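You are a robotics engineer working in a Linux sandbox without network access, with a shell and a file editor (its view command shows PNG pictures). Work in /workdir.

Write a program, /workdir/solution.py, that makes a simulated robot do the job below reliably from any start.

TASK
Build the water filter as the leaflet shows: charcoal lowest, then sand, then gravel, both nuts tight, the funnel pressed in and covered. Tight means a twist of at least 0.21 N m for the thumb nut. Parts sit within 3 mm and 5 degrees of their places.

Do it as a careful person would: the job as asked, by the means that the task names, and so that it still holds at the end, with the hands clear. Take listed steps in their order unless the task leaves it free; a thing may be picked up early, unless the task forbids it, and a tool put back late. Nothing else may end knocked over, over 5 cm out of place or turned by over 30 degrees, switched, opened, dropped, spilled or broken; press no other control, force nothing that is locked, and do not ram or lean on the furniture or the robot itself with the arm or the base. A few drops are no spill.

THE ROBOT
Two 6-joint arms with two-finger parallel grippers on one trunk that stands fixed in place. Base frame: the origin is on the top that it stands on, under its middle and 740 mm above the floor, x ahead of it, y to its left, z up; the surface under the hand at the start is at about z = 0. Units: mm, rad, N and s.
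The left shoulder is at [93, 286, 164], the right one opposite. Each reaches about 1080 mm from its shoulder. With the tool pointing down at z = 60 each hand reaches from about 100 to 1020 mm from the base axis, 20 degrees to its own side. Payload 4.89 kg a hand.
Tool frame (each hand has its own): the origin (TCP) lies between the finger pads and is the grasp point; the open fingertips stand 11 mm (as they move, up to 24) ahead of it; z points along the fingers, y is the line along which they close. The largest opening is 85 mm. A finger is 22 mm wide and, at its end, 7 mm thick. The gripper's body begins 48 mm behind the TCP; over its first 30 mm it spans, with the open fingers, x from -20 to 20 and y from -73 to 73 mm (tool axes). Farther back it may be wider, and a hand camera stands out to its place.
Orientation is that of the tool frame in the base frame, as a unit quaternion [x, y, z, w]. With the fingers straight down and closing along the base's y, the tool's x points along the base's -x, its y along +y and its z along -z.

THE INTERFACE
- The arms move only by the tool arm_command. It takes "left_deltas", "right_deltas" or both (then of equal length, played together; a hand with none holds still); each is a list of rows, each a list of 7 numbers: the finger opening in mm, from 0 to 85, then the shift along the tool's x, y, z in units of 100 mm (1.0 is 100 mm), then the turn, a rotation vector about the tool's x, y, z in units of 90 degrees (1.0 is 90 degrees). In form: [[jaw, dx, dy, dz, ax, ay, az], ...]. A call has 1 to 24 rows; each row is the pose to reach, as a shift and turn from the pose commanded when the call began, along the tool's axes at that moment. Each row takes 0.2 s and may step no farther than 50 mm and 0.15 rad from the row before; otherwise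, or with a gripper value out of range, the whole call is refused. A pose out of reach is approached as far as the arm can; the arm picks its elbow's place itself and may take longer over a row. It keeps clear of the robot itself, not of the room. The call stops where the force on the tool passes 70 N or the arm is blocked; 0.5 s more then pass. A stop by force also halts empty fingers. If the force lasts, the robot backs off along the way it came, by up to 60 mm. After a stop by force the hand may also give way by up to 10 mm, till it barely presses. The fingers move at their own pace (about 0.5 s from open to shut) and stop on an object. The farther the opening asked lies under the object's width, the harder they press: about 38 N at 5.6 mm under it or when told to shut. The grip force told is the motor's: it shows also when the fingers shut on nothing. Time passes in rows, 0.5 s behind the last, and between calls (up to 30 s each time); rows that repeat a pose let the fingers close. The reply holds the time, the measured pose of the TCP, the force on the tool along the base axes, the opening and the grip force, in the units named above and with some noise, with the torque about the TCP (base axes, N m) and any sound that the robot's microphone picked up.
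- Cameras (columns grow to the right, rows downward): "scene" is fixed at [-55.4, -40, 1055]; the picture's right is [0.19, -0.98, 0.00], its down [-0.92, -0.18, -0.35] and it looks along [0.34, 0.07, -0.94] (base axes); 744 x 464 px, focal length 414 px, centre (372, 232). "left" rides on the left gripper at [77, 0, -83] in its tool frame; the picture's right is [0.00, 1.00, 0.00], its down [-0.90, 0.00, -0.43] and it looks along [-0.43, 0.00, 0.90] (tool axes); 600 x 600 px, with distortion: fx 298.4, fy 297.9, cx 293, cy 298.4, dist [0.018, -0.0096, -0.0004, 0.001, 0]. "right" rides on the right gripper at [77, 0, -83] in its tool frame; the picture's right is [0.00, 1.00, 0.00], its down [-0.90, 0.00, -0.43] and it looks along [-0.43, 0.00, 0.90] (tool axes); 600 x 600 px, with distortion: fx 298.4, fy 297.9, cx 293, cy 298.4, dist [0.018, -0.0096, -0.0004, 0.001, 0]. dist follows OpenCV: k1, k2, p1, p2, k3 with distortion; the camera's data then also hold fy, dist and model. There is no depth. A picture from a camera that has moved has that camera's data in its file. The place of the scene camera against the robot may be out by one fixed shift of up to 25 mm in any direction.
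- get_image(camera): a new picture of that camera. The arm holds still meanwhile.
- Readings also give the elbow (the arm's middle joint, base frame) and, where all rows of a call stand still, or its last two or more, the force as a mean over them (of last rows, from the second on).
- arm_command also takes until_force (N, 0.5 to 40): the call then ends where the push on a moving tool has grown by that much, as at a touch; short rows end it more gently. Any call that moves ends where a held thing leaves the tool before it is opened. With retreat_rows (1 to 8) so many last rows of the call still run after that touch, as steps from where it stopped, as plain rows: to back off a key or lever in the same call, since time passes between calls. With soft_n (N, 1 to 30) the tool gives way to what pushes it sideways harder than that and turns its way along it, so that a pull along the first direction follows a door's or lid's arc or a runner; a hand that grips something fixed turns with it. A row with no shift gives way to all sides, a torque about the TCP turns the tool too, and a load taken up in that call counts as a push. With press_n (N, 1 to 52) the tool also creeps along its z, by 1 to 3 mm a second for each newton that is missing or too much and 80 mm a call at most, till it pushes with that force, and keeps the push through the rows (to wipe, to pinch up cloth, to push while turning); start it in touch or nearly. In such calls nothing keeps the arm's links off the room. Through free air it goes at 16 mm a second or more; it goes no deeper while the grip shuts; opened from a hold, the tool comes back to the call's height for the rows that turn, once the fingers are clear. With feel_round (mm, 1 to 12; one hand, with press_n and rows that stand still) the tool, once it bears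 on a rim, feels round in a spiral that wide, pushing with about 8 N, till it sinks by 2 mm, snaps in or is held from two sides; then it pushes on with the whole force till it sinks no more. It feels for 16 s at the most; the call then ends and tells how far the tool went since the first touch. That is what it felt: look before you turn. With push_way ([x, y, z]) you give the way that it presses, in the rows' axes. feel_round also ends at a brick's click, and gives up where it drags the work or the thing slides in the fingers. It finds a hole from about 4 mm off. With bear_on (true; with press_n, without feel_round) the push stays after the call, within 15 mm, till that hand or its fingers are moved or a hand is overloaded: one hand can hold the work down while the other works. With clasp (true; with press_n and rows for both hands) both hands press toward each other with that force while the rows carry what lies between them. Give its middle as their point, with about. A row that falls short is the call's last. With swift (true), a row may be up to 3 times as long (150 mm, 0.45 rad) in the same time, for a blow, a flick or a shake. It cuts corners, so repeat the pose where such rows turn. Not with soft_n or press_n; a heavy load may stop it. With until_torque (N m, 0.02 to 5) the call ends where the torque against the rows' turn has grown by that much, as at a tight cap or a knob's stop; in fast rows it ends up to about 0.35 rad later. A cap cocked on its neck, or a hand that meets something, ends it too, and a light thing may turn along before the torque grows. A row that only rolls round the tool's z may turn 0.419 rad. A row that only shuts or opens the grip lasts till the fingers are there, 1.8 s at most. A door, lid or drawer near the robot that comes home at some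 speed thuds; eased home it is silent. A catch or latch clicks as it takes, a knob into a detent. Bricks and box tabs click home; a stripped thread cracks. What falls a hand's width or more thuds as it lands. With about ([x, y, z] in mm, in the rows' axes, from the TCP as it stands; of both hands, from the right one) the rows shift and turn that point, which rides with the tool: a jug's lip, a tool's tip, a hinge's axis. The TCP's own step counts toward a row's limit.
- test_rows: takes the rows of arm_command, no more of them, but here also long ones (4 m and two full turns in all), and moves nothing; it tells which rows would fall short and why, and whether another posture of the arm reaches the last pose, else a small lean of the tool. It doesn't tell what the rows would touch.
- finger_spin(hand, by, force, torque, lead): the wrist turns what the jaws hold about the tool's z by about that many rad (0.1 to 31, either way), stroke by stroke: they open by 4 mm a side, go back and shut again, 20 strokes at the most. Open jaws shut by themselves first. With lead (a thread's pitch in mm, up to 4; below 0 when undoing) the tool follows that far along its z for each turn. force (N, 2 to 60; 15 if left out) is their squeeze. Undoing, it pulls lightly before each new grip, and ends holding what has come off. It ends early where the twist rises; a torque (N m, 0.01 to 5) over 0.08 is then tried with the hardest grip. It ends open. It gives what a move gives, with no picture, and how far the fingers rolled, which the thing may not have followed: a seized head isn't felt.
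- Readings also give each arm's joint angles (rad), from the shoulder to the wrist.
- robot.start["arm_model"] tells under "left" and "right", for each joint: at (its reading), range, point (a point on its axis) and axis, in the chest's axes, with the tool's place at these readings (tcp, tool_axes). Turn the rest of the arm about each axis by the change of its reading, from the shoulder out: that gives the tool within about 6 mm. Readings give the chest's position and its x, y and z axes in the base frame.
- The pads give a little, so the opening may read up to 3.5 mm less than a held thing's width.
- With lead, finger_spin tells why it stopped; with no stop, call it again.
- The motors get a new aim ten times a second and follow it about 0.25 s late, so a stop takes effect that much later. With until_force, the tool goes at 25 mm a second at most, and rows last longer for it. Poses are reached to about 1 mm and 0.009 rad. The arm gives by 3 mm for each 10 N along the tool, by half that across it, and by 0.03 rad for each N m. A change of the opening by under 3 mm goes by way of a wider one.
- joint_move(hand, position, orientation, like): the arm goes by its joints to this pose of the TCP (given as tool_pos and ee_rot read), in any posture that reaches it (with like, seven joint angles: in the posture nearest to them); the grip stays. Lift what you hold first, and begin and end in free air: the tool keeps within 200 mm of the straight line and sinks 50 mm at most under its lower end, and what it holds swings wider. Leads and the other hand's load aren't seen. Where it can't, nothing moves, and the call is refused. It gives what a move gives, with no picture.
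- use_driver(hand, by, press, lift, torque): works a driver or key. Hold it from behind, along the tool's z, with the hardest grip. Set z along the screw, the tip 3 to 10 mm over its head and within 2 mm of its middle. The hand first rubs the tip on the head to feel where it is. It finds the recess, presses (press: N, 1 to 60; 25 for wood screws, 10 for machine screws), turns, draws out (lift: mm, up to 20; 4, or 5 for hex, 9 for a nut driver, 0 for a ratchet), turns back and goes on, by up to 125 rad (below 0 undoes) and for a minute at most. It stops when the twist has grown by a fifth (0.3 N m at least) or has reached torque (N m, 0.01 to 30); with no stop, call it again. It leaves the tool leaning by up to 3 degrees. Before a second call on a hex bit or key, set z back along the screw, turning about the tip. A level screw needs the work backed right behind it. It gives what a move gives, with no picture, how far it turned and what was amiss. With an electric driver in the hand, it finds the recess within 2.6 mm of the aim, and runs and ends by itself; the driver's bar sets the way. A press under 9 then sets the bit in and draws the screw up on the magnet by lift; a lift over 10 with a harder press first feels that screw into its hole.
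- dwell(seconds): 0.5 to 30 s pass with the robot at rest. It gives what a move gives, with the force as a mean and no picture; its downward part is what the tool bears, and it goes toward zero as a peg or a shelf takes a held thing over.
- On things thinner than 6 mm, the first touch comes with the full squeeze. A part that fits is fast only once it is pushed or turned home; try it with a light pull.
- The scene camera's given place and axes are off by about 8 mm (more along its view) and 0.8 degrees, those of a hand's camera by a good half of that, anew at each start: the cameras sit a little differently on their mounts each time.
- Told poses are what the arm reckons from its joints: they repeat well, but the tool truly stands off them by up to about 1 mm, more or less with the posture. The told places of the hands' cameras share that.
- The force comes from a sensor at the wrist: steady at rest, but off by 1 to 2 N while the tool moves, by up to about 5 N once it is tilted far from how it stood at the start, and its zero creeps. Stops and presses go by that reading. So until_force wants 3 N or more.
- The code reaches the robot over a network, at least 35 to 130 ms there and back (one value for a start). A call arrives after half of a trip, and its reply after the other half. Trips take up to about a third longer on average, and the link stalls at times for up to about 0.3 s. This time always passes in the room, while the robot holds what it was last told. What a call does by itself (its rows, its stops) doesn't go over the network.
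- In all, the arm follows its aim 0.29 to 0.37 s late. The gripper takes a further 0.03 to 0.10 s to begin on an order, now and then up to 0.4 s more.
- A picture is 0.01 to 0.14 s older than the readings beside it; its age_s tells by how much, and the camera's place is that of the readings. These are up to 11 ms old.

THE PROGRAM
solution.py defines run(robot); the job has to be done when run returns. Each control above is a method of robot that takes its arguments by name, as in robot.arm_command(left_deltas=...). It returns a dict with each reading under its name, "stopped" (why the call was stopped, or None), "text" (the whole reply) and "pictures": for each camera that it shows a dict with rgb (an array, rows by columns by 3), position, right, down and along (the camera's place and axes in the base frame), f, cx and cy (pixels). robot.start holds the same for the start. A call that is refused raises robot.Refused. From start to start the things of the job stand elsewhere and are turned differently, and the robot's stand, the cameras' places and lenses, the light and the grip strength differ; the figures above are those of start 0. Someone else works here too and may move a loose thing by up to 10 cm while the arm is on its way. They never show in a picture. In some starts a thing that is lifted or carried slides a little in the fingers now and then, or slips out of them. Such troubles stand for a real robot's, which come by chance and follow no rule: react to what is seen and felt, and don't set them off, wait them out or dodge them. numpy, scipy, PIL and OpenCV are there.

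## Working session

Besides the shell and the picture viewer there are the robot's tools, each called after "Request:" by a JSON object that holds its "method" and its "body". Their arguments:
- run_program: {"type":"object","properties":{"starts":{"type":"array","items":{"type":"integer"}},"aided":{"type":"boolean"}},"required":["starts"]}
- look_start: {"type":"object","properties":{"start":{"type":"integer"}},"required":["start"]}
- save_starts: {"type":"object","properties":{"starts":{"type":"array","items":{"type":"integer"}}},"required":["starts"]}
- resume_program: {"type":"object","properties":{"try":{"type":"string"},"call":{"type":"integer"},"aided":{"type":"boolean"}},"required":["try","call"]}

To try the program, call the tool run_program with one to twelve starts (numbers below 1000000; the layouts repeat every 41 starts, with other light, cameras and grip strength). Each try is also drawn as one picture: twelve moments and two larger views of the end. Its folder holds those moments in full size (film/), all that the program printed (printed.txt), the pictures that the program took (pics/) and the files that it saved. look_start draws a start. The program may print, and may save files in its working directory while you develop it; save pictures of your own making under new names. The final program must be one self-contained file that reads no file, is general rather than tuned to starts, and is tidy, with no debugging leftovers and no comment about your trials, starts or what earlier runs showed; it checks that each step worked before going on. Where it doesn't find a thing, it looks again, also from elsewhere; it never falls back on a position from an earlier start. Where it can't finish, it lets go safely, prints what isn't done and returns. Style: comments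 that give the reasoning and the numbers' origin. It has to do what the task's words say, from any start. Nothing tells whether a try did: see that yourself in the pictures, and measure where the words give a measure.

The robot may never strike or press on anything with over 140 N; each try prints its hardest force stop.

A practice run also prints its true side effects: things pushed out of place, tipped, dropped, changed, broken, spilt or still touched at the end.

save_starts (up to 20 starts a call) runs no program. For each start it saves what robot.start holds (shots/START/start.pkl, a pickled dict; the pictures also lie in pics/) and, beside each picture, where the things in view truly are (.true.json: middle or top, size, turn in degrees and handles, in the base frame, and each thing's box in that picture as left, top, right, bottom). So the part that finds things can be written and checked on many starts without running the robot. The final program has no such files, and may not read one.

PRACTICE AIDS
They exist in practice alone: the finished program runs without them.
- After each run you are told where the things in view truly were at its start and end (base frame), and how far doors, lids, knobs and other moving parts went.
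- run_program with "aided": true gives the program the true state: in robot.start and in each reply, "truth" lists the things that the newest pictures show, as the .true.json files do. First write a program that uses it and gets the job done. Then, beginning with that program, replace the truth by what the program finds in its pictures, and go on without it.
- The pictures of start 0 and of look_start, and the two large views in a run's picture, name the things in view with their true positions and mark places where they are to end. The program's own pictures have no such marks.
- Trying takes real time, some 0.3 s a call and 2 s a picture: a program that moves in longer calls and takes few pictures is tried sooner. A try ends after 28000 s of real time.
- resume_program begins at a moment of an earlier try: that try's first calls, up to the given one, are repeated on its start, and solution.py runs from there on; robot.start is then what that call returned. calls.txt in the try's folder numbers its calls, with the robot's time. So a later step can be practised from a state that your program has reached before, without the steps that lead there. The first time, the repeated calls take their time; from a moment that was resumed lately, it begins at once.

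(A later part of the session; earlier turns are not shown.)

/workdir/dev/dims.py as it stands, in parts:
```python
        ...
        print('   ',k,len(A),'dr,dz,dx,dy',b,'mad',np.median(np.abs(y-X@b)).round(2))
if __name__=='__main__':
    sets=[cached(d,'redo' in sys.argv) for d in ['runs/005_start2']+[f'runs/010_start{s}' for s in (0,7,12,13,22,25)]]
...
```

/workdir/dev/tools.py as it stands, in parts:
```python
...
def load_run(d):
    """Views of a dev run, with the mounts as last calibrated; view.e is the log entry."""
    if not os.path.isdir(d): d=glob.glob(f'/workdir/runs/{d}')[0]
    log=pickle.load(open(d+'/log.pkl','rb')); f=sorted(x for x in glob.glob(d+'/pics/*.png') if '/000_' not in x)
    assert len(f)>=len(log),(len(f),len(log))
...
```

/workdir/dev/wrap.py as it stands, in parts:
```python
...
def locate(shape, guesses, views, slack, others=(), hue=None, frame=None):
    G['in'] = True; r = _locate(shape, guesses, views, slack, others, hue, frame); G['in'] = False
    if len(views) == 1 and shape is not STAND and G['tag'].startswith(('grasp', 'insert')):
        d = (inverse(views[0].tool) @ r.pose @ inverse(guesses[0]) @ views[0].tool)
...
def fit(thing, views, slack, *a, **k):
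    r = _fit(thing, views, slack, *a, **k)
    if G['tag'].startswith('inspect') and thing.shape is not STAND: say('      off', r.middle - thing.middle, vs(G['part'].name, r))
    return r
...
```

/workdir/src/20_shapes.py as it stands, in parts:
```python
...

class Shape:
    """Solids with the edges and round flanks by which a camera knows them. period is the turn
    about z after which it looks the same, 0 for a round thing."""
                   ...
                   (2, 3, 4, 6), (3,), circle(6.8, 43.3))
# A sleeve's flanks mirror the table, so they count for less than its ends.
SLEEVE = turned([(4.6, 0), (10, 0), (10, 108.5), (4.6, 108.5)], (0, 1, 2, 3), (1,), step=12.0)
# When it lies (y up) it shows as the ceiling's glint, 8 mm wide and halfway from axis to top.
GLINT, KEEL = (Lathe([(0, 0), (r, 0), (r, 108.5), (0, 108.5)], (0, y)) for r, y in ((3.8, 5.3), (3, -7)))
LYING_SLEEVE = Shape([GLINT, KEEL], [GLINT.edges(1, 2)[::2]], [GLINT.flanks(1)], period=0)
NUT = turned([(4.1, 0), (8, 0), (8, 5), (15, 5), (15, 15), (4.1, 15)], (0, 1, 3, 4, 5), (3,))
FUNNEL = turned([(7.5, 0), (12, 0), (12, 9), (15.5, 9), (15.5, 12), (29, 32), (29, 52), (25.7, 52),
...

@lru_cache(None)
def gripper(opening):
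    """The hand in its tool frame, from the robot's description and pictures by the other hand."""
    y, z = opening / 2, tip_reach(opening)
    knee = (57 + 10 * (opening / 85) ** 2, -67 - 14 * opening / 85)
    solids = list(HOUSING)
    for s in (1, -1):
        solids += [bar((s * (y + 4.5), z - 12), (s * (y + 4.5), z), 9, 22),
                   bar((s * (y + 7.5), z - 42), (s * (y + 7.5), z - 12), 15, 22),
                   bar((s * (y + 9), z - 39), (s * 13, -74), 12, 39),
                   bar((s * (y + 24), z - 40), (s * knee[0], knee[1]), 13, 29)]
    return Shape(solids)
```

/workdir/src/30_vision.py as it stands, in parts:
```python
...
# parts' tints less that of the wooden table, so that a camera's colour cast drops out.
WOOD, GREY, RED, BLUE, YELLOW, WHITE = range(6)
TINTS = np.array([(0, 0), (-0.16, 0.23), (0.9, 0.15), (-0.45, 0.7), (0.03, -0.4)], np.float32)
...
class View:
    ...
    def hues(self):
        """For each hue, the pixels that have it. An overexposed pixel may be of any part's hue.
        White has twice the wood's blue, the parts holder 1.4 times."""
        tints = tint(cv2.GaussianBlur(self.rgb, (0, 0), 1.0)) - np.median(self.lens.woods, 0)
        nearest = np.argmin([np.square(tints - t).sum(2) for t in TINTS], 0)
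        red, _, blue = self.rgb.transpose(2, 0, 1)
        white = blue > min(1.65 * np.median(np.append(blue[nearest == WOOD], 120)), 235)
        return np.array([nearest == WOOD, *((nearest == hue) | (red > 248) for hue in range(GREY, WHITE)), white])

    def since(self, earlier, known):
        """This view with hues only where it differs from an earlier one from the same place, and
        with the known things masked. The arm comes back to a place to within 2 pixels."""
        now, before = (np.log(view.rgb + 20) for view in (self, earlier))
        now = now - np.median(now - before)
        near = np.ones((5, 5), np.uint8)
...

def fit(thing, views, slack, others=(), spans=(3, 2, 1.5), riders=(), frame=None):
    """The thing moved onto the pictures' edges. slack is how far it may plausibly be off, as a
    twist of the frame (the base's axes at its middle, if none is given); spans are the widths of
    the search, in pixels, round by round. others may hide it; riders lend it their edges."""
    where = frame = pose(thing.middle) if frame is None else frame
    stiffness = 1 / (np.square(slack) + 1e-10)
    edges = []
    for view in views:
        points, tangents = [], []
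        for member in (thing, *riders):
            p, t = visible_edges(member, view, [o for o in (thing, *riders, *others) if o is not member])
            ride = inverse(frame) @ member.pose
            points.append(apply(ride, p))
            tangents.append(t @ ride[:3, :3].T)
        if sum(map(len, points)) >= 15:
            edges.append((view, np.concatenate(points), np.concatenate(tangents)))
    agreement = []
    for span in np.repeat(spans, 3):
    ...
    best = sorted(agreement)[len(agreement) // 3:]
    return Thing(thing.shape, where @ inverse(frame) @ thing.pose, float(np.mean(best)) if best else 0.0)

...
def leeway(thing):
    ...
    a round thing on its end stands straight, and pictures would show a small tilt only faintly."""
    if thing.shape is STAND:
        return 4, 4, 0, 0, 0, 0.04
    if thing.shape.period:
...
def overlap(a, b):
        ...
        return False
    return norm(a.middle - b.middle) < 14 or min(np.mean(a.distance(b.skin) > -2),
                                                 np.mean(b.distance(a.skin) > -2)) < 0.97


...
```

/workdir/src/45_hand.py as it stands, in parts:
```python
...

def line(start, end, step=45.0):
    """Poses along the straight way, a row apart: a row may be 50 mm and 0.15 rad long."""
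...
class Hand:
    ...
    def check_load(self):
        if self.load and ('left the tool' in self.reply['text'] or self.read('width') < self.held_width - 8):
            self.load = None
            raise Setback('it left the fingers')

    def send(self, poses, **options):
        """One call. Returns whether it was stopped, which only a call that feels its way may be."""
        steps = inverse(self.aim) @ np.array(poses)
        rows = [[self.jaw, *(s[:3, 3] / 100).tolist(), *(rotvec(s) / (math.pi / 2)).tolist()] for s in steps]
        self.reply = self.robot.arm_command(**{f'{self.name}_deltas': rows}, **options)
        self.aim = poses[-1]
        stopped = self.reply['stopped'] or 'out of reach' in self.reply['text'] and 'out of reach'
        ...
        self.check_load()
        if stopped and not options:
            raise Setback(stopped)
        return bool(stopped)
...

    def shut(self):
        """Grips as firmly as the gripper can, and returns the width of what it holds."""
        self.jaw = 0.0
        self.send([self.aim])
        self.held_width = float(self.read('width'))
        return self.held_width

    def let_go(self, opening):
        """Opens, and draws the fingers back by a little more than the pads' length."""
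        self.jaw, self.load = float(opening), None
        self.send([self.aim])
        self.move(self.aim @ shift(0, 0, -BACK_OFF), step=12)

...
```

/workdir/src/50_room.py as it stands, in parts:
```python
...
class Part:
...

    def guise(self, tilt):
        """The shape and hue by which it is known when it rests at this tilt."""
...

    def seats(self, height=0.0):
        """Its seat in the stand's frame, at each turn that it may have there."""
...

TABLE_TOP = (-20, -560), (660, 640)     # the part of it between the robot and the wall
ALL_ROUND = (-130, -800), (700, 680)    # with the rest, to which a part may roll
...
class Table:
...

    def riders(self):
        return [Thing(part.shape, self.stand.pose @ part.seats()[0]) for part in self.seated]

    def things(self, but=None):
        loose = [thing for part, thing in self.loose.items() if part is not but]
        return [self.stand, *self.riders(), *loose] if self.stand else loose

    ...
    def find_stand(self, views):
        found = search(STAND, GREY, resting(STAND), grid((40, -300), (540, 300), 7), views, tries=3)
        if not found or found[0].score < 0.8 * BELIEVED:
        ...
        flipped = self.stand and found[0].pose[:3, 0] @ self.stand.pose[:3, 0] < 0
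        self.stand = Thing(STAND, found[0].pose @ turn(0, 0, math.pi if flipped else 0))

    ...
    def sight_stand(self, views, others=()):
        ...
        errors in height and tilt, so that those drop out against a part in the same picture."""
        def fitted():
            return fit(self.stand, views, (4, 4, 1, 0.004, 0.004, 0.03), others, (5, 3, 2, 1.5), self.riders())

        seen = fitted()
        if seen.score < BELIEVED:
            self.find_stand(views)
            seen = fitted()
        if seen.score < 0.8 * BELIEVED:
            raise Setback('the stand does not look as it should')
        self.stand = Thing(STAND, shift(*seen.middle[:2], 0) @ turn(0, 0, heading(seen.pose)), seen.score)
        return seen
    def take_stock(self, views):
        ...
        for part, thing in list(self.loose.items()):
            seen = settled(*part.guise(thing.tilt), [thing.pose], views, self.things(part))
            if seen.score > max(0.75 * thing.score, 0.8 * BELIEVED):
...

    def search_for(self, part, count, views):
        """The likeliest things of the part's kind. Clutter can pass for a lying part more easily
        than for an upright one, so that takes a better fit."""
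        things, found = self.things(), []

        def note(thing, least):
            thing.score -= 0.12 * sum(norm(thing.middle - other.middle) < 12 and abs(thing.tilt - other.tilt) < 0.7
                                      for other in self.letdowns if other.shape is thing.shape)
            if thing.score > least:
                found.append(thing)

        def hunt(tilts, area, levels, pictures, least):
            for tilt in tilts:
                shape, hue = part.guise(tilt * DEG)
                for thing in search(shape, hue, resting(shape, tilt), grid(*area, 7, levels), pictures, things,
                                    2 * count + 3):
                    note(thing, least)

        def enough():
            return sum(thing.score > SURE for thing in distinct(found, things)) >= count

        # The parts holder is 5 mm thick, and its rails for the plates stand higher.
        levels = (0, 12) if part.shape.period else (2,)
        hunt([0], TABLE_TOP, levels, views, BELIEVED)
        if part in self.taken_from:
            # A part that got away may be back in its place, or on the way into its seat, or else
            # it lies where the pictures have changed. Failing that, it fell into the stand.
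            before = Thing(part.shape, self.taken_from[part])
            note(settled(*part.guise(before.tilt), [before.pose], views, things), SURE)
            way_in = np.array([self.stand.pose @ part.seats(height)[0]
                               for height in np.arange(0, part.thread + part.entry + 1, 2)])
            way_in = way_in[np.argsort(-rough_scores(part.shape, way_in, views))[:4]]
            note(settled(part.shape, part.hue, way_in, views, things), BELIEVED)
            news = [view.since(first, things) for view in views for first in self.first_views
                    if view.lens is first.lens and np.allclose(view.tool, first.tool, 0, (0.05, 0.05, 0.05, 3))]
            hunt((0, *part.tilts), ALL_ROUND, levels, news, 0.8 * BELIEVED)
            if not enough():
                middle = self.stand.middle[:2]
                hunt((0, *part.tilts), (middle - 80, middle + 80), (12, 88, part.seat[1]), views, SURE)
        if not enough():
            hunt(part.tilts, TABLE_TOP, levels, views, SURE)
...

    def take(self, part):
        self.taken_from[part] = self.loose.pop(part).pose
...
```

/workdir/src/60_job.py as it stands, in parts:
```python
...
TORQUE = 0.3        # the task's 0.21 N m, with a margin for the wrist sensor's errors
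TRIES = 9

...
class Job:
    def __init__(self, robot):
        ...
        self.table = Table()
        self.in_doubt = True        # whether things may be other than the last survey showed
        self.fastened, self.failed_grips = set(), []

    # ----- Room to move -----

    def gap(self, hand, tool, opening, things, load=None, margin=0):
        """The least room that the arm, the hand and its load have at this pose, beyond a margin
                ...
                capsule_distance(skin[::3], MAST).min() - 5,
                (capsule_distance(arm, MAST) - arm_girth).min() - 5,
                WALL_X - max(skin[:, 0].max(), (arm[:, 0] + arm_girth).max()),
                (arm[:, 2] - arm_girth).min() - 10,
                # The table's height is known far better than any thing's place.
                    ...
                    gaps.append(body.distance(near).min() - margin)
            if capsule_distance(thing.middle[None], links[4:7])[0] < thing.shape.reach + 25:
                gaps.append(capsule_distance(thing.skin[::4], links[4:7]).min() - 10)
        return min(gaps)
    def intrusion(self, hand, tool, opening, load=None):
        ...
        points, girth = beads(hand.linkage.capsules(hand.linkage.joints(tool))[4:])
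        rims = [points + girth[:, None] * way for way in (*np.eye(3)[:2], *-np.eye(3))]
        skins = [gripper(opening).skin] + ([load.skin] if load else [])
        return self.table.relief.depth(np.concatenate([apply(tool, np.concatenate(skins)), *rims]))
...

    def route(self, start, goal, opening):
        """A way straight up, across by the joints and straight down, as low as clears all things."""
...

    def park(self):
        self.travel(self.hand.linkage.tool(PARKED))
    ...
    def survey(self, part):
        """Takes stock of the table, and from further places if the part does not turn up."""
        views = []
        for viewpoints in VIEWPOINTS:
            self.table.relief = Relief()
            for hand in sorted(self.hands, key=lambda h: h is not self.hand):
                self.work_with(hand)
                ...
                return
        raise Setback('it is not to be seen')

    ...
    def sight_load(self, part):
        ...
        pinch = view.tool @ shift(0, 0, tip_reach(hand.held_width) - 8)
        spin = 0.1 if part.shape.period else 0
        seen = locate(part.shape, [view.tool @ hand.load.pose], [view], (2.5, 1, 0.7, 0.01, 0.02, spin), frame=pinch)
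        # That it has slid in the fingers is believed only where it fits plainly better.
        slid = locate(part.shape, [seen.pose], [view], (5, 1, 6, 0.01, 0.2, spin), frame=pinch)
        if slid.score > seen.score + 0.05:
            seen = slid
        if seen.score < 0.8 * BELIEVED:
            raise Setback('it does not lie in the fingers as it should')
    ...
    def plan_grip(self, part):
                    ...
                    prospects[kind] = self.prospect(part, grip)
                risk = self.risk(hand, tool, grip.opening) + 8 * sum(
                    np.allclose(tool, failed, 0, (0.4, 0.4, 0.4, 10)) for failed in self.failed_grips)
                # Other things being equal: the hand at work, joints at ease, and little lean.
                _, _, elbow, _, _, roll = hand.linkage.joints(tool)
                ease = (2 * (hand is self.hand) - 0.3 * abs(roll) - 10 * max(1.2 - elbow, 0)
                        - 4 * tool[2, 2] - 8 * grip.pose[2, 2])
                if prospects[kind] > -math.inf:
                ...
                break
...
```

```bash
cd /workdir; cp -r src src_014; python3 - <<'E'
import re
def sub(f,a,b,n=1):
    s=open('src/'+f).read(); assert s.count(a)>=1,(f,a); assert n==0 or s.count(a)==n,(f,a,s.count(a)); open('src/'+f,'w').write(s.replace(a,b))
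f='20_shapes.py'
sub(f,'''class Shape:
    """Solids with''','''class Shifted:
    def __init__(self, solid, offset):
        self.solid, self.offset = solid, offset

    def distance(self, points):
        return self.solid.distance(points - self.offset)

    def skin(self):
        return self.solid.skin() + self.offset


class Shape:
    """Solids with''')
sub(f,'''# A sleeve's flanks mirror the table, so they count for less than its ends.
SLEEVE = turned([(4.6, 0), (10, 0), (10, 108.5), (4.6, 108.5)], (0, 1, 2, 3), (1,), step=12.0)
# When it lies (y up) it shows as the ceiling's glint, 8 mm wide and halfway from axis to top.
GLINT, KEEL = (Lathe([(0, 0), (r, 0), (r, 108.5), (0, 108.5)], (0, y)) for r, y in ((3.8, 5.3), (3, -7)))
LYING_SLEEVE = Shape([GLINT, KEEL], [GLINT.edges(1, 2)[::2]], [GLINT.flanks(1)], period=0)
''','''# A sleeve's flanks mirror the table, so they count for less than its ends.
SLEEVE = turned([(4.4, 0), (9.4, 0), (9.4, 108.3), (4.4, 108.3)], (0, 1, 2, 3), (1,), step=12.0)
''')
f='30_vision.py'
sub(f,"WOOD, GREY, RED, BLUE, YELLOW, WHITE = range(6)","WOOD, GREY, RED, BLUE, YELLOW = range(5)")
sub(f,'''hue.
        White has twice the wood's blue, the parts holder 1.4 times."""''','''hue."""''')
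sub(f,'''        red, _, blue = self.rgb.transpose(2, 0, 1)
        white = blue > min(1.65 * np.median(np.append(blue[nearest == WOOD], 120)), 235)
        return np.array([nearest == WOOD, *((nearest == hue) | (red > 248) for hue in range(GREY, WHITE)), white])
''','''        glare = self.rgb[..., 0] > 248
        return np.array([(nearest == hue) | (glare & (hue != WOOD)) for hue in range(len(TINTS))])
''')
sub(f,'''        with the known things masked. The arm comes back to a place to within 2 pixels."""
        now, before = (np.log(view.rgb + 20) for view in (self, earlier))
''','''        with the known things masked. The arm comes back to a place to within a few pixels; the
        corners of a square on the table lay one picture on the other."""
        square = grid((-60, -60), (60, 60), 120) + self.camera[:3, 3] * (1, 1, 0)
        warp = cv2.getPerspectiveTransform(*(view.pixels(square).astype(np.float32) for view in (earlier, self)))
        before = cv2.warpPerspective(earlier.rgb, warp, self.lens.size, borderMode=cv2.BORDER_REPLICATE)
        now, before = np.log(self.rgb + 20), np.log(before + 20)
''')
sub(f,"// 50)\n","// (50 if soft else 120))\n")
sub(f,'''def fit(thing, views, slack, others=(), spans=(3, 2, 1.5), riders=(), frame=None):''','''def fit(thing, views, slack, others=(), spans=(3, 2, 1.5), frame=None):''')
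sub(f," others may hide it; riders lend it their edges."," others may hide it.")
sub(f,'''    edges = []
    for view in views:
        points, tangents = [], []
        for member in (thing, *riders):
            p, t = visible_edges(member, view, [o for o in (thing, *riders, *others) if o is not member])
            ride = inverse(frame) @ member.pose
            points.append(apply(ride, p))
            tangents.append(t @ ride[:3, :3].T)
        if sum(map(len, points)) >= 15:
            edges.append((view, np.concatenate(points), np.concatenate(tangents)))
''','''    ride, edges = inverse(frame) @ thing.pose, []
    for view in views:
        points, tangents = visible_edges(thing, view, others)
        if len(points) >= 15:
            edges.append((view, apply(ride, points), tangents @ ride[:3, :3].T))
''')
sub(f,"where @ inverse(frame) @ thing.pose, float(","where @ ride, float(")
sub(f,'''    if thing.shape is STAND:
        return 4, 4, 0, 0, 0, 0.04''','''    if SOLE in thing.shape.solids:
        return 4, 4, 0, 0, 0, 0.04''')
sub(f,'''    return norm(a.middle - b.middle) < 14 or min(np.mean(a.distance(b.skin) > -2),
                                                 np.mean(b.distance(a.skin) > -2)) < 0.97
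''','''    # Thin walls can coincide without cutting each other, but no two parts share their middle.
    if norm(a.middle - b.middle) < 14 and max(a.shape.reach, b.shape.reach) < STAND.reach:
        return True
    return min(np.mean(a.distance(b.skin) > -2), np.mean(b.distance(a.skin) > -2)) < 0.97
''')
f='40_robot.py'
sub(f,'''MAST = ''','''PADDING = 25.0      # the forearm and wrist bear on things this far outside the girths that they show
MAST = ''')
sub(f,"if abs(bend) > 0.96:","if not -0.96 < bend < 0.92:")
s=open('src/'+f).read(); a=s.index("    def raised"); b=s.index("    def _chain"); open('src/'+f,'w').write(s[:a]+s[b:])
f='45_hand.py'
sub(f,'''self.read('width') < self.held_width - 8):
            self.load = None
            raise Setback('it left the fingers')
''','''self.read('width') < self.held_width - 5):
            self.open(self.held_width + 8)
            raise Setback('it left the fingers')

    def rows(self, poses):
        steps = inverse(self.aim) @ np.array(poses)
        return {f'{self.name}_deltas': [
            [self.jaw, *(s[:3, 3] / 100).tolist(), *(rotvec(s) / (math.pi / 2)).tolist()] for s in steps]}

    def reaches(self, poses):
        """Whether the robot itself finds a way through these poses in reach."""
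        samples = poses[::-math.ceil(len(poses) / 24)][::-1]
        return 'fall short' not in self.robot.test_rows(**self.rows(samples))['text']
''')
sub(f,'''        steps = inverse(self.aim) @ np.array(poses)
        rows = [[self.jaw, *(s[:3, 3] / 100).tolist(), *(rotvec(s) / (math.pi / 2)).tolist()] for s in steps]
        self.reply = self.robot.arm_command(**{f'{self.name}_deltas': rows}, **options)
''','''        self.reply = self.robot.arm_command(**self.rows(poses), **options)
''')
sub(f,"        if stopped and not options:\n","        if stopped and (not options or 'blocked' in stopped or 'out of reach' in stopped):\n")
sub(f,'''    def shut(self):
        """Grips as firmly as the gripper can, and returns the width of what it holds."""
        self.jaw = 0.0
        self.send([self.aim])
        self.held_width = float(self.read('width'))
        return self.held_width

    def let_go(self, opening):
        """Opens, and draws the fingers back by a little more than the pads' length."""
        self.jaw, self.load = float(opening), None
        self.send([self.aim])
''','''    def shut(self, width):
        """Grips a thing of this width with the full force, which takes 5.6 mm under the width and
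        up to 3.5 for the pads. Returns whether such a thing is there."""
        self.jaw = width - 10.0
        self.send([self.aim])
        self.held_width = float(self.read('width'))
        return abs(self.held_width - width) < 3

    def open(self, opening):
        self.jaw, self.load = float(min(opening, 85)), None
        self.send([self.aim])

    def let_go(self, opening):
        """Opens, and draws the fingers back by a little more than the pads' length."""
        self.open(opening)
''')
f='50_room.py'
s=open('src/'+f).read(); a=s.index("    def guise"); b=s.index("    def seats"); open('src/'+f,'w').write(s[:a]+s[b:])
sub(f,'''TABLE_TOP = ''','''
@lru_cache(None)
def filter_shape(count):
    """The stand with so many parts built in, and those of its edges that mostly show from above."""
    members = [(STAND, 0, 0), *((part.shape, *part.seat) for part in PARTS[:count])]
    solids = STAND.solids + [Shifted(solid, (x, 0, z)) for shape, x, z in members[1:] for solid in shape.solids]
    edges = np.concatenate([shape.edges + np.outer((1, 0, 0, 0), (x, 0, z)) for shape, x, z in members])
    hidden = np.mean([Shape(solids).hides(edges[:, 0], eye) for eye in circle(9, 18)[::2, 0] * 25], 0)
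    flanks = [shape.flanks + (x, 0, 0, z, 0, 0) for shape, x, z in members]
    return Shape(solids, [edges[hidden < 0.6]], flanks, period=math.pi)


TABLE_TOP = ''')
sub(f,'''    def riders(self):
        return [Thing(part.shape, self.stand.pose @ part.seats()[0]) for part in self.seated]

''','''    def build_in(self, part):
        self.seated.append(part)
        self.stand = Thing(filter_shape(len(self.seated)), self.stand.pose)

''')
sub(f,"[self.stand, *self.riders(), *loose]","[self.stand, *loose]")
sub(f,'''        found = search(STAND, GREY, resting(STAND), grid(''','''        shape = filter_shape(len(self.seated))
        found = search(shape, GREY, resting(shape), grid(''')
sub(f,"self.stand = Thing(STAND, found[0].pose @","self.stand = Thing(shape, found[0].pose @")
sub(f,'''        def fitted():
            return fit(self.stand, views, (4, 4, 1, 0.004, 0.004, 0.03), others, (5, 3, 2, 1.5), self.riders())

        seen = fitted()
        if seen.score < BELIEVED:
            self.find_stand(views)
            seen = fitted()
''','''        def fitted(guess):
            return fit(guess, views, (4, 4, 1, 0.004, 0.004, 0.03), others, (5, 3, 2, 1.5))

        shape, seen = self.stand.shape, fitted(self.stand)
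        if seen.score < 0.6:
            # It is loose, and a part that feels for its way in can drag it by some 10 mm.
            nudged = fitted(locate(shape, [self.stand.pose], views, (5, 5, 0, 0, 0, 0.07), others))
            seen = max(seen, nudged, key=lambda thing: thing.score)
        if seen.score < BELIEVED:
            self.find_stand(views)
            seen = fitted(self.stand)
''')
sub(f,"self.stand = Thing(STAND, shift(*seen.middle[:2], 0)","self.stand = Thing(shape, shift(*seen.middle[:2], 0)")
sub(f,"settled(*part.guise(thing.tilt), [thing.pose], views","settled(part.shape, part.hue, [thing.pose], views")
s=open('src/'+f).read(); a=s.index("    def search_for"); b=s.index("    def take(self")
s=s[:a]+'''    def search_for(self, part, count, views):
        """The likeliest things of the part's kind. Clutter can pass for a lying part more easily
        than for an upright one, so that takes a better fit."""
        shape, things, found = part.shape, self.things(), []

        def note(thing, least, discount=0.0):
            thing.score -= discount + 0.12 * sum(
                norm(thing.middle - other.middle) < 0.4 * shape.reach and abs(thing.tilt - other.tilt) < 0.7
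                for other in self.letdowns if other.shape is shape)
            if thing.score > least:
                found.append(thing)

        def hunt(tilts, area, levels, pictures, least, discount=0.0):
            for tilt in tilts:
                for thing in search(shape, part.hue, resting(shape, tilt), grid(*area, 7, levels), pictures, things,
                                    2 * count + 3):
                    note(thing, least, discount)

        def enough(least):
            return sum(thing.score > least for thing in distinct(found, things)) >= count

        # The parts holder is 5 mm thick, and its rails for the plates stand higher.
        levels = (0, 12) if shape.period else (2,)
        if part not in self.taken_from:
            hunt([0], TABLE_TOP, levels, views, BELIEVED)
            if not enough(SURE):
                hunt(part.tilts, TABLE_TOP, levels, views, SURE)
            return distinct(found, things)[:count]
        # A part that got away may be back in its place, or on the way into its seat, or else it
        # lies where the pictures have changed. Failing that, it is in the stand, or was overlooked.
        note(settled(shape, part.hue, [self.taken_from[part]], views, things), SURE)
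        way_in = np.array([self.stand.pose @ part.seats(height)[0]
                           for height in np.arange(0, part.thread + part.entry + 1, 2)])
        way_in = way_in[np.argsort(-rough_scores(shape, way_in, views))[:4]]
        note(settled(shape, part.hue, way_in, views, things), BELIEVED)
        news = [view.since(first, things) for view in views for first in self.first_views
                if view.lens is first.lens and np.allclose(view.tool, first.tool, 0, (0.05, 0.05, 0.05, 3))]
        hunt((0, *part.tilts), ALL_ROUND, levels, news, 0.8 * BELIEVED)
        if not enough(SURE):
            middle = self.stand.middle[:2]
            hunt((0, *part.tilts), (middle - 80, middle + 80), (12, 88, part.seat[1]), views, BELIEVED, 0.1)
        if not enough(BELIEVED):
            hunt((0, *part.tilts), TABLE_TOP, levels, views, BELIEVED, 0.1)
        return distinct(found, things)[:count]

'''+s[b:]
open('src/'+f,'w').write(s)

f='60_job.py'
sub(f,"TRIES = 9","TRIES = 12")
sub(f,'''                (capsule_distance(arm, MAST) - arm_girth).min() - 5,
                WALL_X - max(skin[:, 0].max(), (arm[:, 0] + arm_girth).max()),
                (arm[:, 2] - arm_girth).min() - 10,''','''                (capsule_distance(arm, MAST) - arm_girth).min() - PADDING,
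                WALL_X - max(skin[:, 0].max(), (arm[:, 0] + arm_girth).max() + PADDING),
                (arm[:, 2] - arm_girth).min() - PADDING,''')
sub(f,'''< thing.shape.reach + 25:
                gaps.append(capsule_distance(thing.skin[::4], links[4:7]).min() - 10)''','''< thing.shape.reach + 2 * PADDING:
                gaps.append(capsule_distance(thing.skin[::4], links[4:7]).min() - PADDING - margin)''')
sub(f,'''[4:])
        rims = [points + girth[:, None] * way for''','''[4:7])
        rims = [points + (girth[:, None] + PADDING) * way for''')
s=open('src/'+f).read(); a=s.index("    def route("); b=s.index("    def park(")
s=s[:a]+'''    def climb(self, tool, level, opening):
        """Where the tool rises to be at a level: straight above, or else farther in or out if the
        arm can't reach so high or would meet itself. None if there is no such place."""
        hand = self.hand
        lifted = shift(0, 0, max(level - tool[2, 3], 0)) @ tool
        outward = unit((tool[:3, 3] - hand.linkage.base) * (1, 1, 0))
        for push in sorted(range(-240, 241, 30), key=abs):
            way = line(tool, pose(outward * push) @ lifted)[::-1]
            # A grip beside the arm's base may use up 8 mm of the margin that the arm has otherwise.
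            if all(self.gap(hand, p, opening, self.table.things() if push else (), hand.load, 8) > -8 for p in way):
                if not push or max(self.risk(hand, p, opening) for p in way) < self.risk(hand, way[-1], opening) + 1:
                    return way[0]
        return None

    def routes(self, start, goal, opening):
        """The ways up, across by the joints and down again that clear all things, the lowest first."""
        hand, things = self.hand, self.table.things()

        def clear(tool):
            return (self.gap(hand, tool, opening, things, hand.load, margin=15) > 0
                    and self.intrusion(hand, tool, opening, hand.load).max() < -15)

        for level in np.arange(min(start[2, 3], goal[2, 3]), 640, 30):
            ends = [self.climb(end, level, opening) for end in (start, goal)]
            if any(end is None for end in ends):
                continue
            first, last = map(hand.linkage.joints, ends)
            rough = np.array([hand.linkage.tool(q)[:3, 3] for q in np.linspace(first, last, 9)])
            turned = np.abs(last - first)[[0, 3, 4, 5]].max() + norm(rotvec(inverse(ends[0]) @ ends[1]))
            count = math.ceil(max(8 * norm(np.diff(rough, axis=0)).max() / 22, turned / 0.13, 1))
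            sweep = [hand.linkage.tool(q) for q in np.linspace(first, last, 2 * math.ceil(count / 2) + 1)]
            if all(map(clear, sweep)):
                # The arm lags and would cut the corners, so they are held for two rows.
                yield [*[ends[0]] * 2, *sweep[2::2], ends[1], goal]

    def way_to(self, goal, opening):
        """The first way that the robot can follow, direct or by way of the open middle, or None."""
        start, middle = self.hand.aim, downward(350, self.hand.side * 200, 420)
        detours = (a + b for a, b in zip(self.routes(start, middle, opening), self.routes(middle, goal, opening)))
        return next(filter(self.hand.reaches, itertools.chain(self.routes(start, goal, opening), detours)), None)

    def travel(self, goal, opening=None):
        """Takes the hand to the goal. An empty one opens as told once it is clear of things."""
        hand = self.hand
        width = opening or hand.opening
        way = self.way_to(goal, width)
        if not way:
            raise Setback('there is no free way')
        if width != hand.opening:
            hand.move(way.pop(0))
            hand.jaw = float(width)
        if self.intrusion(hand, goal, width, hand.load).max() < 0:
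            hand.move(*way)
            return
        hand.move(*way[:-1])
        if hand.probe(goal):
            raise Setback('the hand met something on its way down')

'''+s[b:]
open('src/'+f,'w').write(s)
sub(f,'''        views = []
        for viewpoints in VIEWPOINTS:
            self.table.relief = Relief()''','''        views = []
        for viewpoints in VIEWPOINTS * 2:
            views = views if viewpoints is VIEWPOINTS[1] else []
            self.table.relief = Relief()''')
sub(f,"        raise Setback('it is not to be seen')","        raise Lost(f'the {part.name} is not to be seen')")
sub(f,'''        spin = 0.1 if part.shape.period else 0
        seen = locate(part.shape, [view.tool @ hand.load.pose], [view], (2.5, 1, 0.7, 0.01, 0.02, spin), frame=pinch)
        # That it has slid in the fingers is believed only where it fits plainly better.
        slid = locate(part.shape, [seen.pose], [view], (5, 1, 6, 0.01, 0.2, spin), frame=pinch)
        if slid.score > seen.score + 0.05:''','''        spin = 0.1 if part.shape.period else 0
        # How deep it sits is known from the grip, and only a long part shows a small tilt.
        tilt = 0.015 if part.shape.reach > 50 else 0
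        seen = locate(part.shape, [view.tool @ hand.load.pose], [view], (2.5, 1, 0, 0, tilt, spin), frame=pinch)
        # That it has slid in the fingers is believed only where it fits plainly better.
        slid = locate(part.shape, [seen.pose], [view], (4, 1, 4, 0, 0.04, spin), frame=pinch)
        if slid.score > seen.score + 0.08:''')
sub(f,'''                risk = self.risk(hand, tool, grip.opening) + 8 * sum(
                    np.allclose(tool, failed, 0, (0.4, 0.4, 0.4, 10)) for failed in self.failed_grips)
''','''                risk = self.risk(hand, tool, grip.opening)
                if risk > 18:
                    continue
                risk += 8 * sum(np.allclose(tool, failed, 0, (0.4, 0.4, 0.4, 10)) for failed in self.failed_grips)
''')
sub(f,"- 4 * tool[2, 2] - 8 * grip.pose[2, 2])","- 4 * tool[2, 2] - 7 * angle_between(grip.pose[:3, 2], -UP))")
sub(f,'''        if grip is None:
            raise''','''        if grip is None:
            self.table.doubt(part)
            raise''')
sub(f,"if short > 7 or abs(hand.shut() - grip.width) > 3:","if short > 7 or not hand.shut(grip.width):")
sub(f,'''            if options:
                tool = max(options, key=lambda option: option[0])[1]
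                self.travel(shift(0, 0, 50) @ tool)''','''            _, tool = max(options, key=lambda option: option[0], default=(0, None))
            if options and self.way_to(shift(0, 0, 50) @ tool, hand.opening):
                self.travel(shift(0, 0, 50) @ tool)''')
sub(f,'''                table.loose[part] = Thing(part.shape, shift(0, 0, -where[2, 3]) @ where, SURE)
''','''                lowest = apply(where, part.shape.skin)[:, 2].min()
                table.loose[part] = Thing(part.shape, shift(0, 0, -lowest) @ where, SURE)
''')
sub(f,"hand.let_go(min(hand.held_width + 14, 85))","hand.let_go(hand.held_width + 14)")
sub(f,'''            stuck = height()
            if stuck < 0.4 * min(part.entry, 8):
                return True
            if hand.press(8, feel_round=spiral) and height() < min(part.entry - 2, 6):
                return True
''','''            # A plain push comes first: to feel round where it is already in would drag the stand.
            stuck = height()
            if stuck > 2:
                hand.press(8)
            if height() < min(0.45 * part.entry, 5):
                return True
            if height() > stuck - 4 and hand.press(8, feel_round=spiral) and height() < min(part.entry - 2, 6):
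                return True
''')
sub(f,"        for _ in range(3):\n            # Slowly","        for _ in range(4):\n            # Slowly")
sub(f,"self.table.seated.append(part)","self.table.build_in(part)")
sub(f,'''                self.in_doubt = True
        return False
''','''                self.in_doubt = True
            except Lost as loss:
                print(loss)
                break
        return False
''')
f='45_hand.py'
sub(f,'''def line(''','''class Lost(Exception):
    """A part is nowhere in sight, from any place."""


def line(''')
E
sed -i "s/^hook(Job, 'route'.*/hook(Job, 'way_to', None, lambda s, r, dt, *a: say('   route', r and round(max(p[2, 3] for p in r)), 'to', a[0][:3, 3], 'cpu', round(dt, 1)) if not r or dt > 3 or s.hand.load else None)/; s/^hook(Hand, 'shut'.*/hook(Hand, 'shut', None, lambda s, r, dt, w: say('     shut', s.held_width, s.read('grasp_force'), s.read('tool_pos'), 'F', s.read('wrist_force')))/" dev/wrap.py
python3 - <<'E'
s=open('/workdir/dev/wrap.py').read()
s=s.replace("            else:\n                ex =","            elif n == 'test_rows':\n                if 'fall short' in r['text']: say('    test_rows', r['text'][:200])\n            else:\n                ex =")
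s=s.replace("if len(views) == 1 and shape is not STAND and","if len(views) == 1 and SOLE not in shape.solids and").replace("and thing.shape is not STAND: say","and SOLE not in thing.shape.solids: say")
open('/workdir/dev/wrap.py','w').write(s)
E
dev/build.sh; cd dev; python3 -c "
import time; from sol import *
for n in (0,5,12):
    t=time.time(); s=filter_shape(n); print(n,len(s.edges),len(s.flanks),len(s.skin),s.reach,STAND.reach,len(STAND.edges),round(time.time()-t,1))"
```

```text
0 340 104 3182 146.0556400828123 146.0556400828123 360 0.2
5 745 144 7155 146.0556400828123 146.0556400828123 360 0.8
12 1099 183 11551 167.49495514790885 146.0556400828123 360 2.9
```

```bash
cd /workdir/dev; cat > t18.py <<'E'
"""in-hand sightings replayed: error of the part against the stand, in tool axes"""
from tools import *
import collections, multiprocessing
np.set_printoptions(precision=1,suppress=True,linewidth=200)
def one(d):
    log,V=load_run(d); out=[]; nominal=None
    for i,e in enumerate(log):
        if e['load'] is None: nominal=None; continue
        if nominal is not None: continue
        nominal=e['load']; name=e['tag'].split(':')[1]; part=NAMED[name]; v=V[i]
        class H: pass
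        job=Job.__new__(Job); job.hand=h=H(); h.look=lambda:v; h.held_width=e['width']; h.load=Thing(part.shape,nominal)
        job.table=tb=Table(); tb.seated=[NAMED[n] for n in e['seated']]; tb.stand=Thing(filter_shape(len(tb.seated)),e['stand'])
        t0=time.process_time()
        try: st=job.sight_load(part)
        except Setback as s: out.append((name,None,f'{d[-2:]} {i} {name} {s}')); continue
        seen=Thing(part.shape,v.tool@h.load.pose); nom=Thing(part.shape,v.tool@nominal); t=nearest(e['truth'],name,seen.middle); ts=nearest(e['truth'],'stand',seen.middle)
        if not t or not ts: continue
        y=ts['yaw']*DEG; y+=math.pi*(abs(wrap(y-heading(st.pose)))>1.5)
        es=apply(st.pose,(part.seat[0],0,200))-apply(shift(*ts['centre'][:2],0)@turn(0,0,y),(part.seat[0],0,200))
        R=v.tool[:3,:3]; out.append((name,np.r_[(seen.middle-t['centre']-es)@R,(nom.middle-t['centre']-es)@R,h.load.score,st.score,time.process_time()-t0],f'{d[-2:]} {i} {name}'))
    return out
if __name__=='__main__':
    R=sum(multiprocessing.Pool(2).map(one,sorted(glob.glob('/workdir/runs/'+sys.argv[1]+'*'))),[]); K=collections.defaultdict(list)
    for n,v,s in R:
        if v is None: print(s); continue
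        K[n.replace('first ','').replace('second ','')].append(v)
        if norm(v[:2])>2.8 or abs(v[2])>4.5: print('  ',s,v)
    for n,v in K.items(): v=np.array(v); print(f'{n:12}',len(v),'seen mean',v[:,:3].mean(0),'sd',v[:,:3].std(0),'| nominal mean',v[:,3:6].mean(0),'sd',v[:,3:6].std(0),'score',v[:,6].min().round(2),v[:,6].mean().round(2),'stand',v[:,7].min().round(2),'cpu',v[:,8].mean().round(1))
E
time python3 t18.py 014
```

```text
   t0 33 first sleeve [ 4.8  1.1 -5.1  0.1  0.4 -1.   0.5  0.6  1.1]
   18 29 gravel [-0.9  2.7  0.6 -0.8  2.2  0.6  0.4  0.5  1.6]
   t2 37 second sleeve [ 3.   0.5 -2.1 -0.8 -0.5  0.7  0.4  0.6  1. ]
   23 37 second sleeve [ 3.3 -0.1 -5.3 -0.6 -1.4 -1.5  0.5  0.7  0.4]
25 27 spout plate it does not lie in the fingers as it should
25 32 charcoal it does not lie in the fingers as it should
25 49 sand it does not lie in the fingers as it should
25 53 gravel the stand is not to be seen
25 57 first sleeve it does not lie in the fingers as it should
25 158 second sleeve it does not lie in the fingers as it should
25 162 top plate it does not lie in the fingers as it should
   25 166 first nut [-42.6 -46.1   9.9 -30.2 -46.2  -0.4   0.3   0.3   4.5]
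   25 169 first nut [-5.7 -1.7 11.   0.8  4.5  0.9  0.5  0.4  3.9]
25 174 second nut it does not lie in the fingers as it should
25 178 funnel it does not lie in the fingers as it should
25 182 lid the stand is not to be seen
25 197 lid it does not lie in the fingers as it should
   t3 65 first sleeve [-1.6  0.1 -5.6  5.8 -2.3 -6.9  0.3  0.6  0.4]
cup          11 seen mean [-0.7  0.5  0.1] sd [0.4 0.6 0.3] | nominal mean [-0.4  0.2  0.1] sd [0.7 0.7 0.3] score 0.49 0.57 stand 0.64 cpu 0.8
spout plate  9 seen mean [-0.5  0.4  0.2] sd [0.5 0.5 0.8] | nominal mean [-0.5 -0.1 -0.1] sd [0.6 0.7 1. ] score 0.59 0.65 stand 0.53 cpu 0.9
charcoal     9 seen mean [-0.5  0.2  0.4] sd [0.7 0.6 0.6] | nominal mean [-0.3 -0.3  0.4] sd [0.5 0.9 0.5] score 0.44 0.53 stand 0.67 cpu 0.8
sand         8 seen mean [-0.6  0.4 -0.4] sd [0.7 0.5 0.4] | nominal mean [-0.9  0.  -0.4] sd [0.6 0.5 0.4] score 0.37 0.45 stand 0.62 cpu 0.9
gravel       8 seen mean [-0.6  0.2  0.2] sd [0.6 1.1 0.4] | nominal mean [-0.3 -0.3 -0.1] sd [0.8 1.  0.5] score 0.43 0.49 stand 0.53 cpu 1.0
sleeve       16 seen mean [ 0.9  0.1 -1.3] sd [1.7 0.7 2.5] | nominal mean [-0.1 -0.3 -0.5] sd [1.8 1.  2.2] score 0.35 0.48 stand 0.48 cpu 0.7
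top plate    6 seen mean [-1.5  0.7  1.2] sd [0.6 0.6 0.6] | nominal mean [-1.   0.7  1.2] sd [0.9 0.8 0.5] score 0.53 0.61 stand 0.5 cpu 1.2
nut          26 seen mean [-2.8 -1.7  1.7] sd [8.1 8.9 2.7] | nominal mean [-1.6 -2.   0.4] sd [5.8 8.9 0.8] score 0.32 0.54 stand 0.31 cpu 1.2
funnel       6 seen mean [ 0.1  0.3 -0.9] sd [0.9 0.3 0.9] | nominal mean [-0.9 -0.3 -1.3] sd [1.4 0.7 2. ] score 0.33 0.6 stand 0.54 cpu 1.3
lid          7 seen mean [-1.2  0.4  2.4] sd [0.6 0.5 0.6] | nominal mean [-0.1 -0.2  2.4] sd [0.9 0.3 0.6] score 0.35 0.42 stand 0.66 cpu 0.9
real	1m21.579s
user	2m27.647s
sys	0m1.671s
```

```bash
cd /workdir/dev; sed -i "s|f=sorted(x for x in glob.glob(d+'/pics/\*.png') if '/000_' not in x)|f=sorted((x for x in glob.glob(d+'/pics/*.png') if '/000_' not in x),key=lambda x:int(os.path.basename(x).split('_')[0]))|" tools.py; cat > t19.py <<'E'
from tools import *
np.set_printoptions(precision=2,suppress=True,linewidth=200)
S=[]
for d in sorted(glob.glob('/workdir/runs/014*')):
    log,V=load_run(d); prev=None
    for i,e in enumerate(log):
        if e['load'] is not None and prev is None and 'sleeve' in e['tag'] and not (d[-2:]=='t3' and i==65): S.append((V[i],V[i].tool@e['load']))
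        prev=e['load']
print(len(S))
# radial profile of edge strength on the top face, after centring by the bore
for ro,ri in ((9.4,4.4),(9.0,4.4),(9.0,4.0),(9.4,4.0),(9.8,4.4),(9.4,4.8),(9.8,4.8),(9.0,4.8),(9.4,5.2),(9.8,5.2)):
    sh=turned([(ri,0),(ro,0),(ro,108.3),(ri,108.3)],(0,1,2,3),(1,),step=12.0); r=[]
    for v,P in S:
        pinch=v.tool@shift(0,0,16)
        a=locate(sh,[P],[v],(2.5,1,0,0,0.015,0),frame=pinch); b=locate(sh,[a.pose],[v],(4,1,4,0,0.04,0),frame=pinch)
        r.append([a.score,b.score-a.score,*((b.middle-a.middle)@v.tool[:3,:3])[::2]])
    r=np.array(r); print(ro,ri,r.mean(0),r.std(0),r[:,1].max().round(2))
E
python3 t19.py
```

```text
17
9.4 4.4 [ 0.45  0.04  1.76 -2.76] [0.06 0.04 0.82 1.32] 0.12
9.0 4.4 [ 0.4   0.07  3.3  -5.04] [0.04 0.06 2.19 3.5 ] 0.17
9.0 4.0 [ 0.34  0.16  4.44 -6.47] [0.06 0.06 1.11 1.06] 0.27
9.4 4.0 [ 0.39  0.09  2.33 -3.33] [0.06 0.05 0.98 1.25] 0.19
9.8 4.4 [ 0.5   0.01 -0.29  0.54] [0.05 0.04 2.23 3.48] 0.05
9.4 4.8 [ 0.43  0.04  0.72 -1.45] [0.06 0.06 2.18 3.58] 0.2
9.8 4.8 [ 0.47  0.01 -0.87  1.59] [0.06 0.03 2.2  3.54] 0.07
9.0 4.8 [ 0.38  0.07  0.91 -2.04] [0.06 0.08 3.05 4.78] 0.21
9.4 5.2 [ 0.42  0.07 -0.36  1.11] [0.07 0.1  3.61 6.  ] 0.32
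9.8 5.2 [ 0.48 -0.   -1.55  2.77] [0.08 0.06 2.8  4.59] 0.11
```

```bash
cd /workdir; sed -i 's/SLEEVE = turned(\[(4.4, 0), (9.4, 0), (9.4, 108.3), (4.4, 108.3)\]/SLEEVE = turned([(4.4, 0), (9.9, 0), (9.9, 108.3), (4.4, 108.3)]/' src/20_shapes.py; dev/build.sh; cd dev; cat > t15.py <<'E'
from tools import *
ims=[];lab=[]
for run in ('014_start0','014_start34','014_start21','014_start25'):
    log,V=load_run(run)
    for tag in ('grasp:lid','insert:lid'):
        i=[k for k,e in enumerate(log) if e['tag']==tag][0]; v=V[i]; e=v.e
        t=Thing(LID,v.tool@e['load'] if e['load'] is not None else e['loose']['lid'])
        t=fit(t,[v],(2,2,0,0,0,0))
        ims.append(crop(v,[t],t.middle,85,px=390)); lab.append(f'{run[-2:]} {i} {t.score:.2f}')
sheet(ims,'/workdir/view/show.png',4,1.0,lab)
E
python3 t15.py; ./lg.sh 014_start34 1000 1071 160 | grep -E "lid|shut|until|lower"
```

```text
1007.5 grasp:lid pic 57
1030.7 hover lid 0.60 at [ 555.5 -345.2 13.5] tilt 0.0 | err [-0.5 -1.2 -0.5] tt 0 moved [-0.2 -0.8 -0. ] [0. 0. 0.]
1038.8 {'until_force': 4} [555.4, -344.5, 34.4] F [-0.2, -0.4, 0.7] w 30.3 ['stopped in row 11 (right hand): TOUCH']
1040.7 shut 16.0 38.8 [ 555.5 -344.6 35.6] F [ 0.1 -0.8 0.6]
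1043.0 insert:lid pic 58
1049.1 load lid 0.45 at [346.7 -40.1 299.5] tilt 0.3 | err [ 0.7 -0.1 -2.5] tt 0 moved [-1.4 -0.7 -0.4] [ 0.3 -0.3 0. ]
1049.1 slid? lid 0.48 at [347. -39.8 298.7] tilt 0.4 | err [ 1. 0.2 -3.3] tt 0 moved [-0.5 0. 0.8] [-0.1 -0.1 -0. ]
1052.8 load lid 0.46 at [344.8 -39.1 279. ] tilt 2.7 | err [-0.2 -0.1 -2. ] tt 1 moved [ 0.5 -0. -0.2] [-2.4 0.7 -0. ]
1052.8 slid? lid 0.32 at [348.8 -36.4 263.8] tilt 3.2 | err [ 3.8 2.6 -17.2] tt 1 moved [-5. -0.6 15.1] [-0.4 0.5 -0. ]
1057.7 {'until_force': 5} [344.2, -38.5, 286.9] F [0.4, -0.4, 0.9] w 16.0 ['stopped in row 5 (right hand): TOUCH']
1057.7 lower True height 0.0
1060.2 inspect:lid pic 60
1061.4 off [-0.4 0.7 -1.6] lid 0.65 at [345.6 -38.6 261.5] tilt 0.3 | err [ 0.6 -0.6 -2.5] tt 0
```

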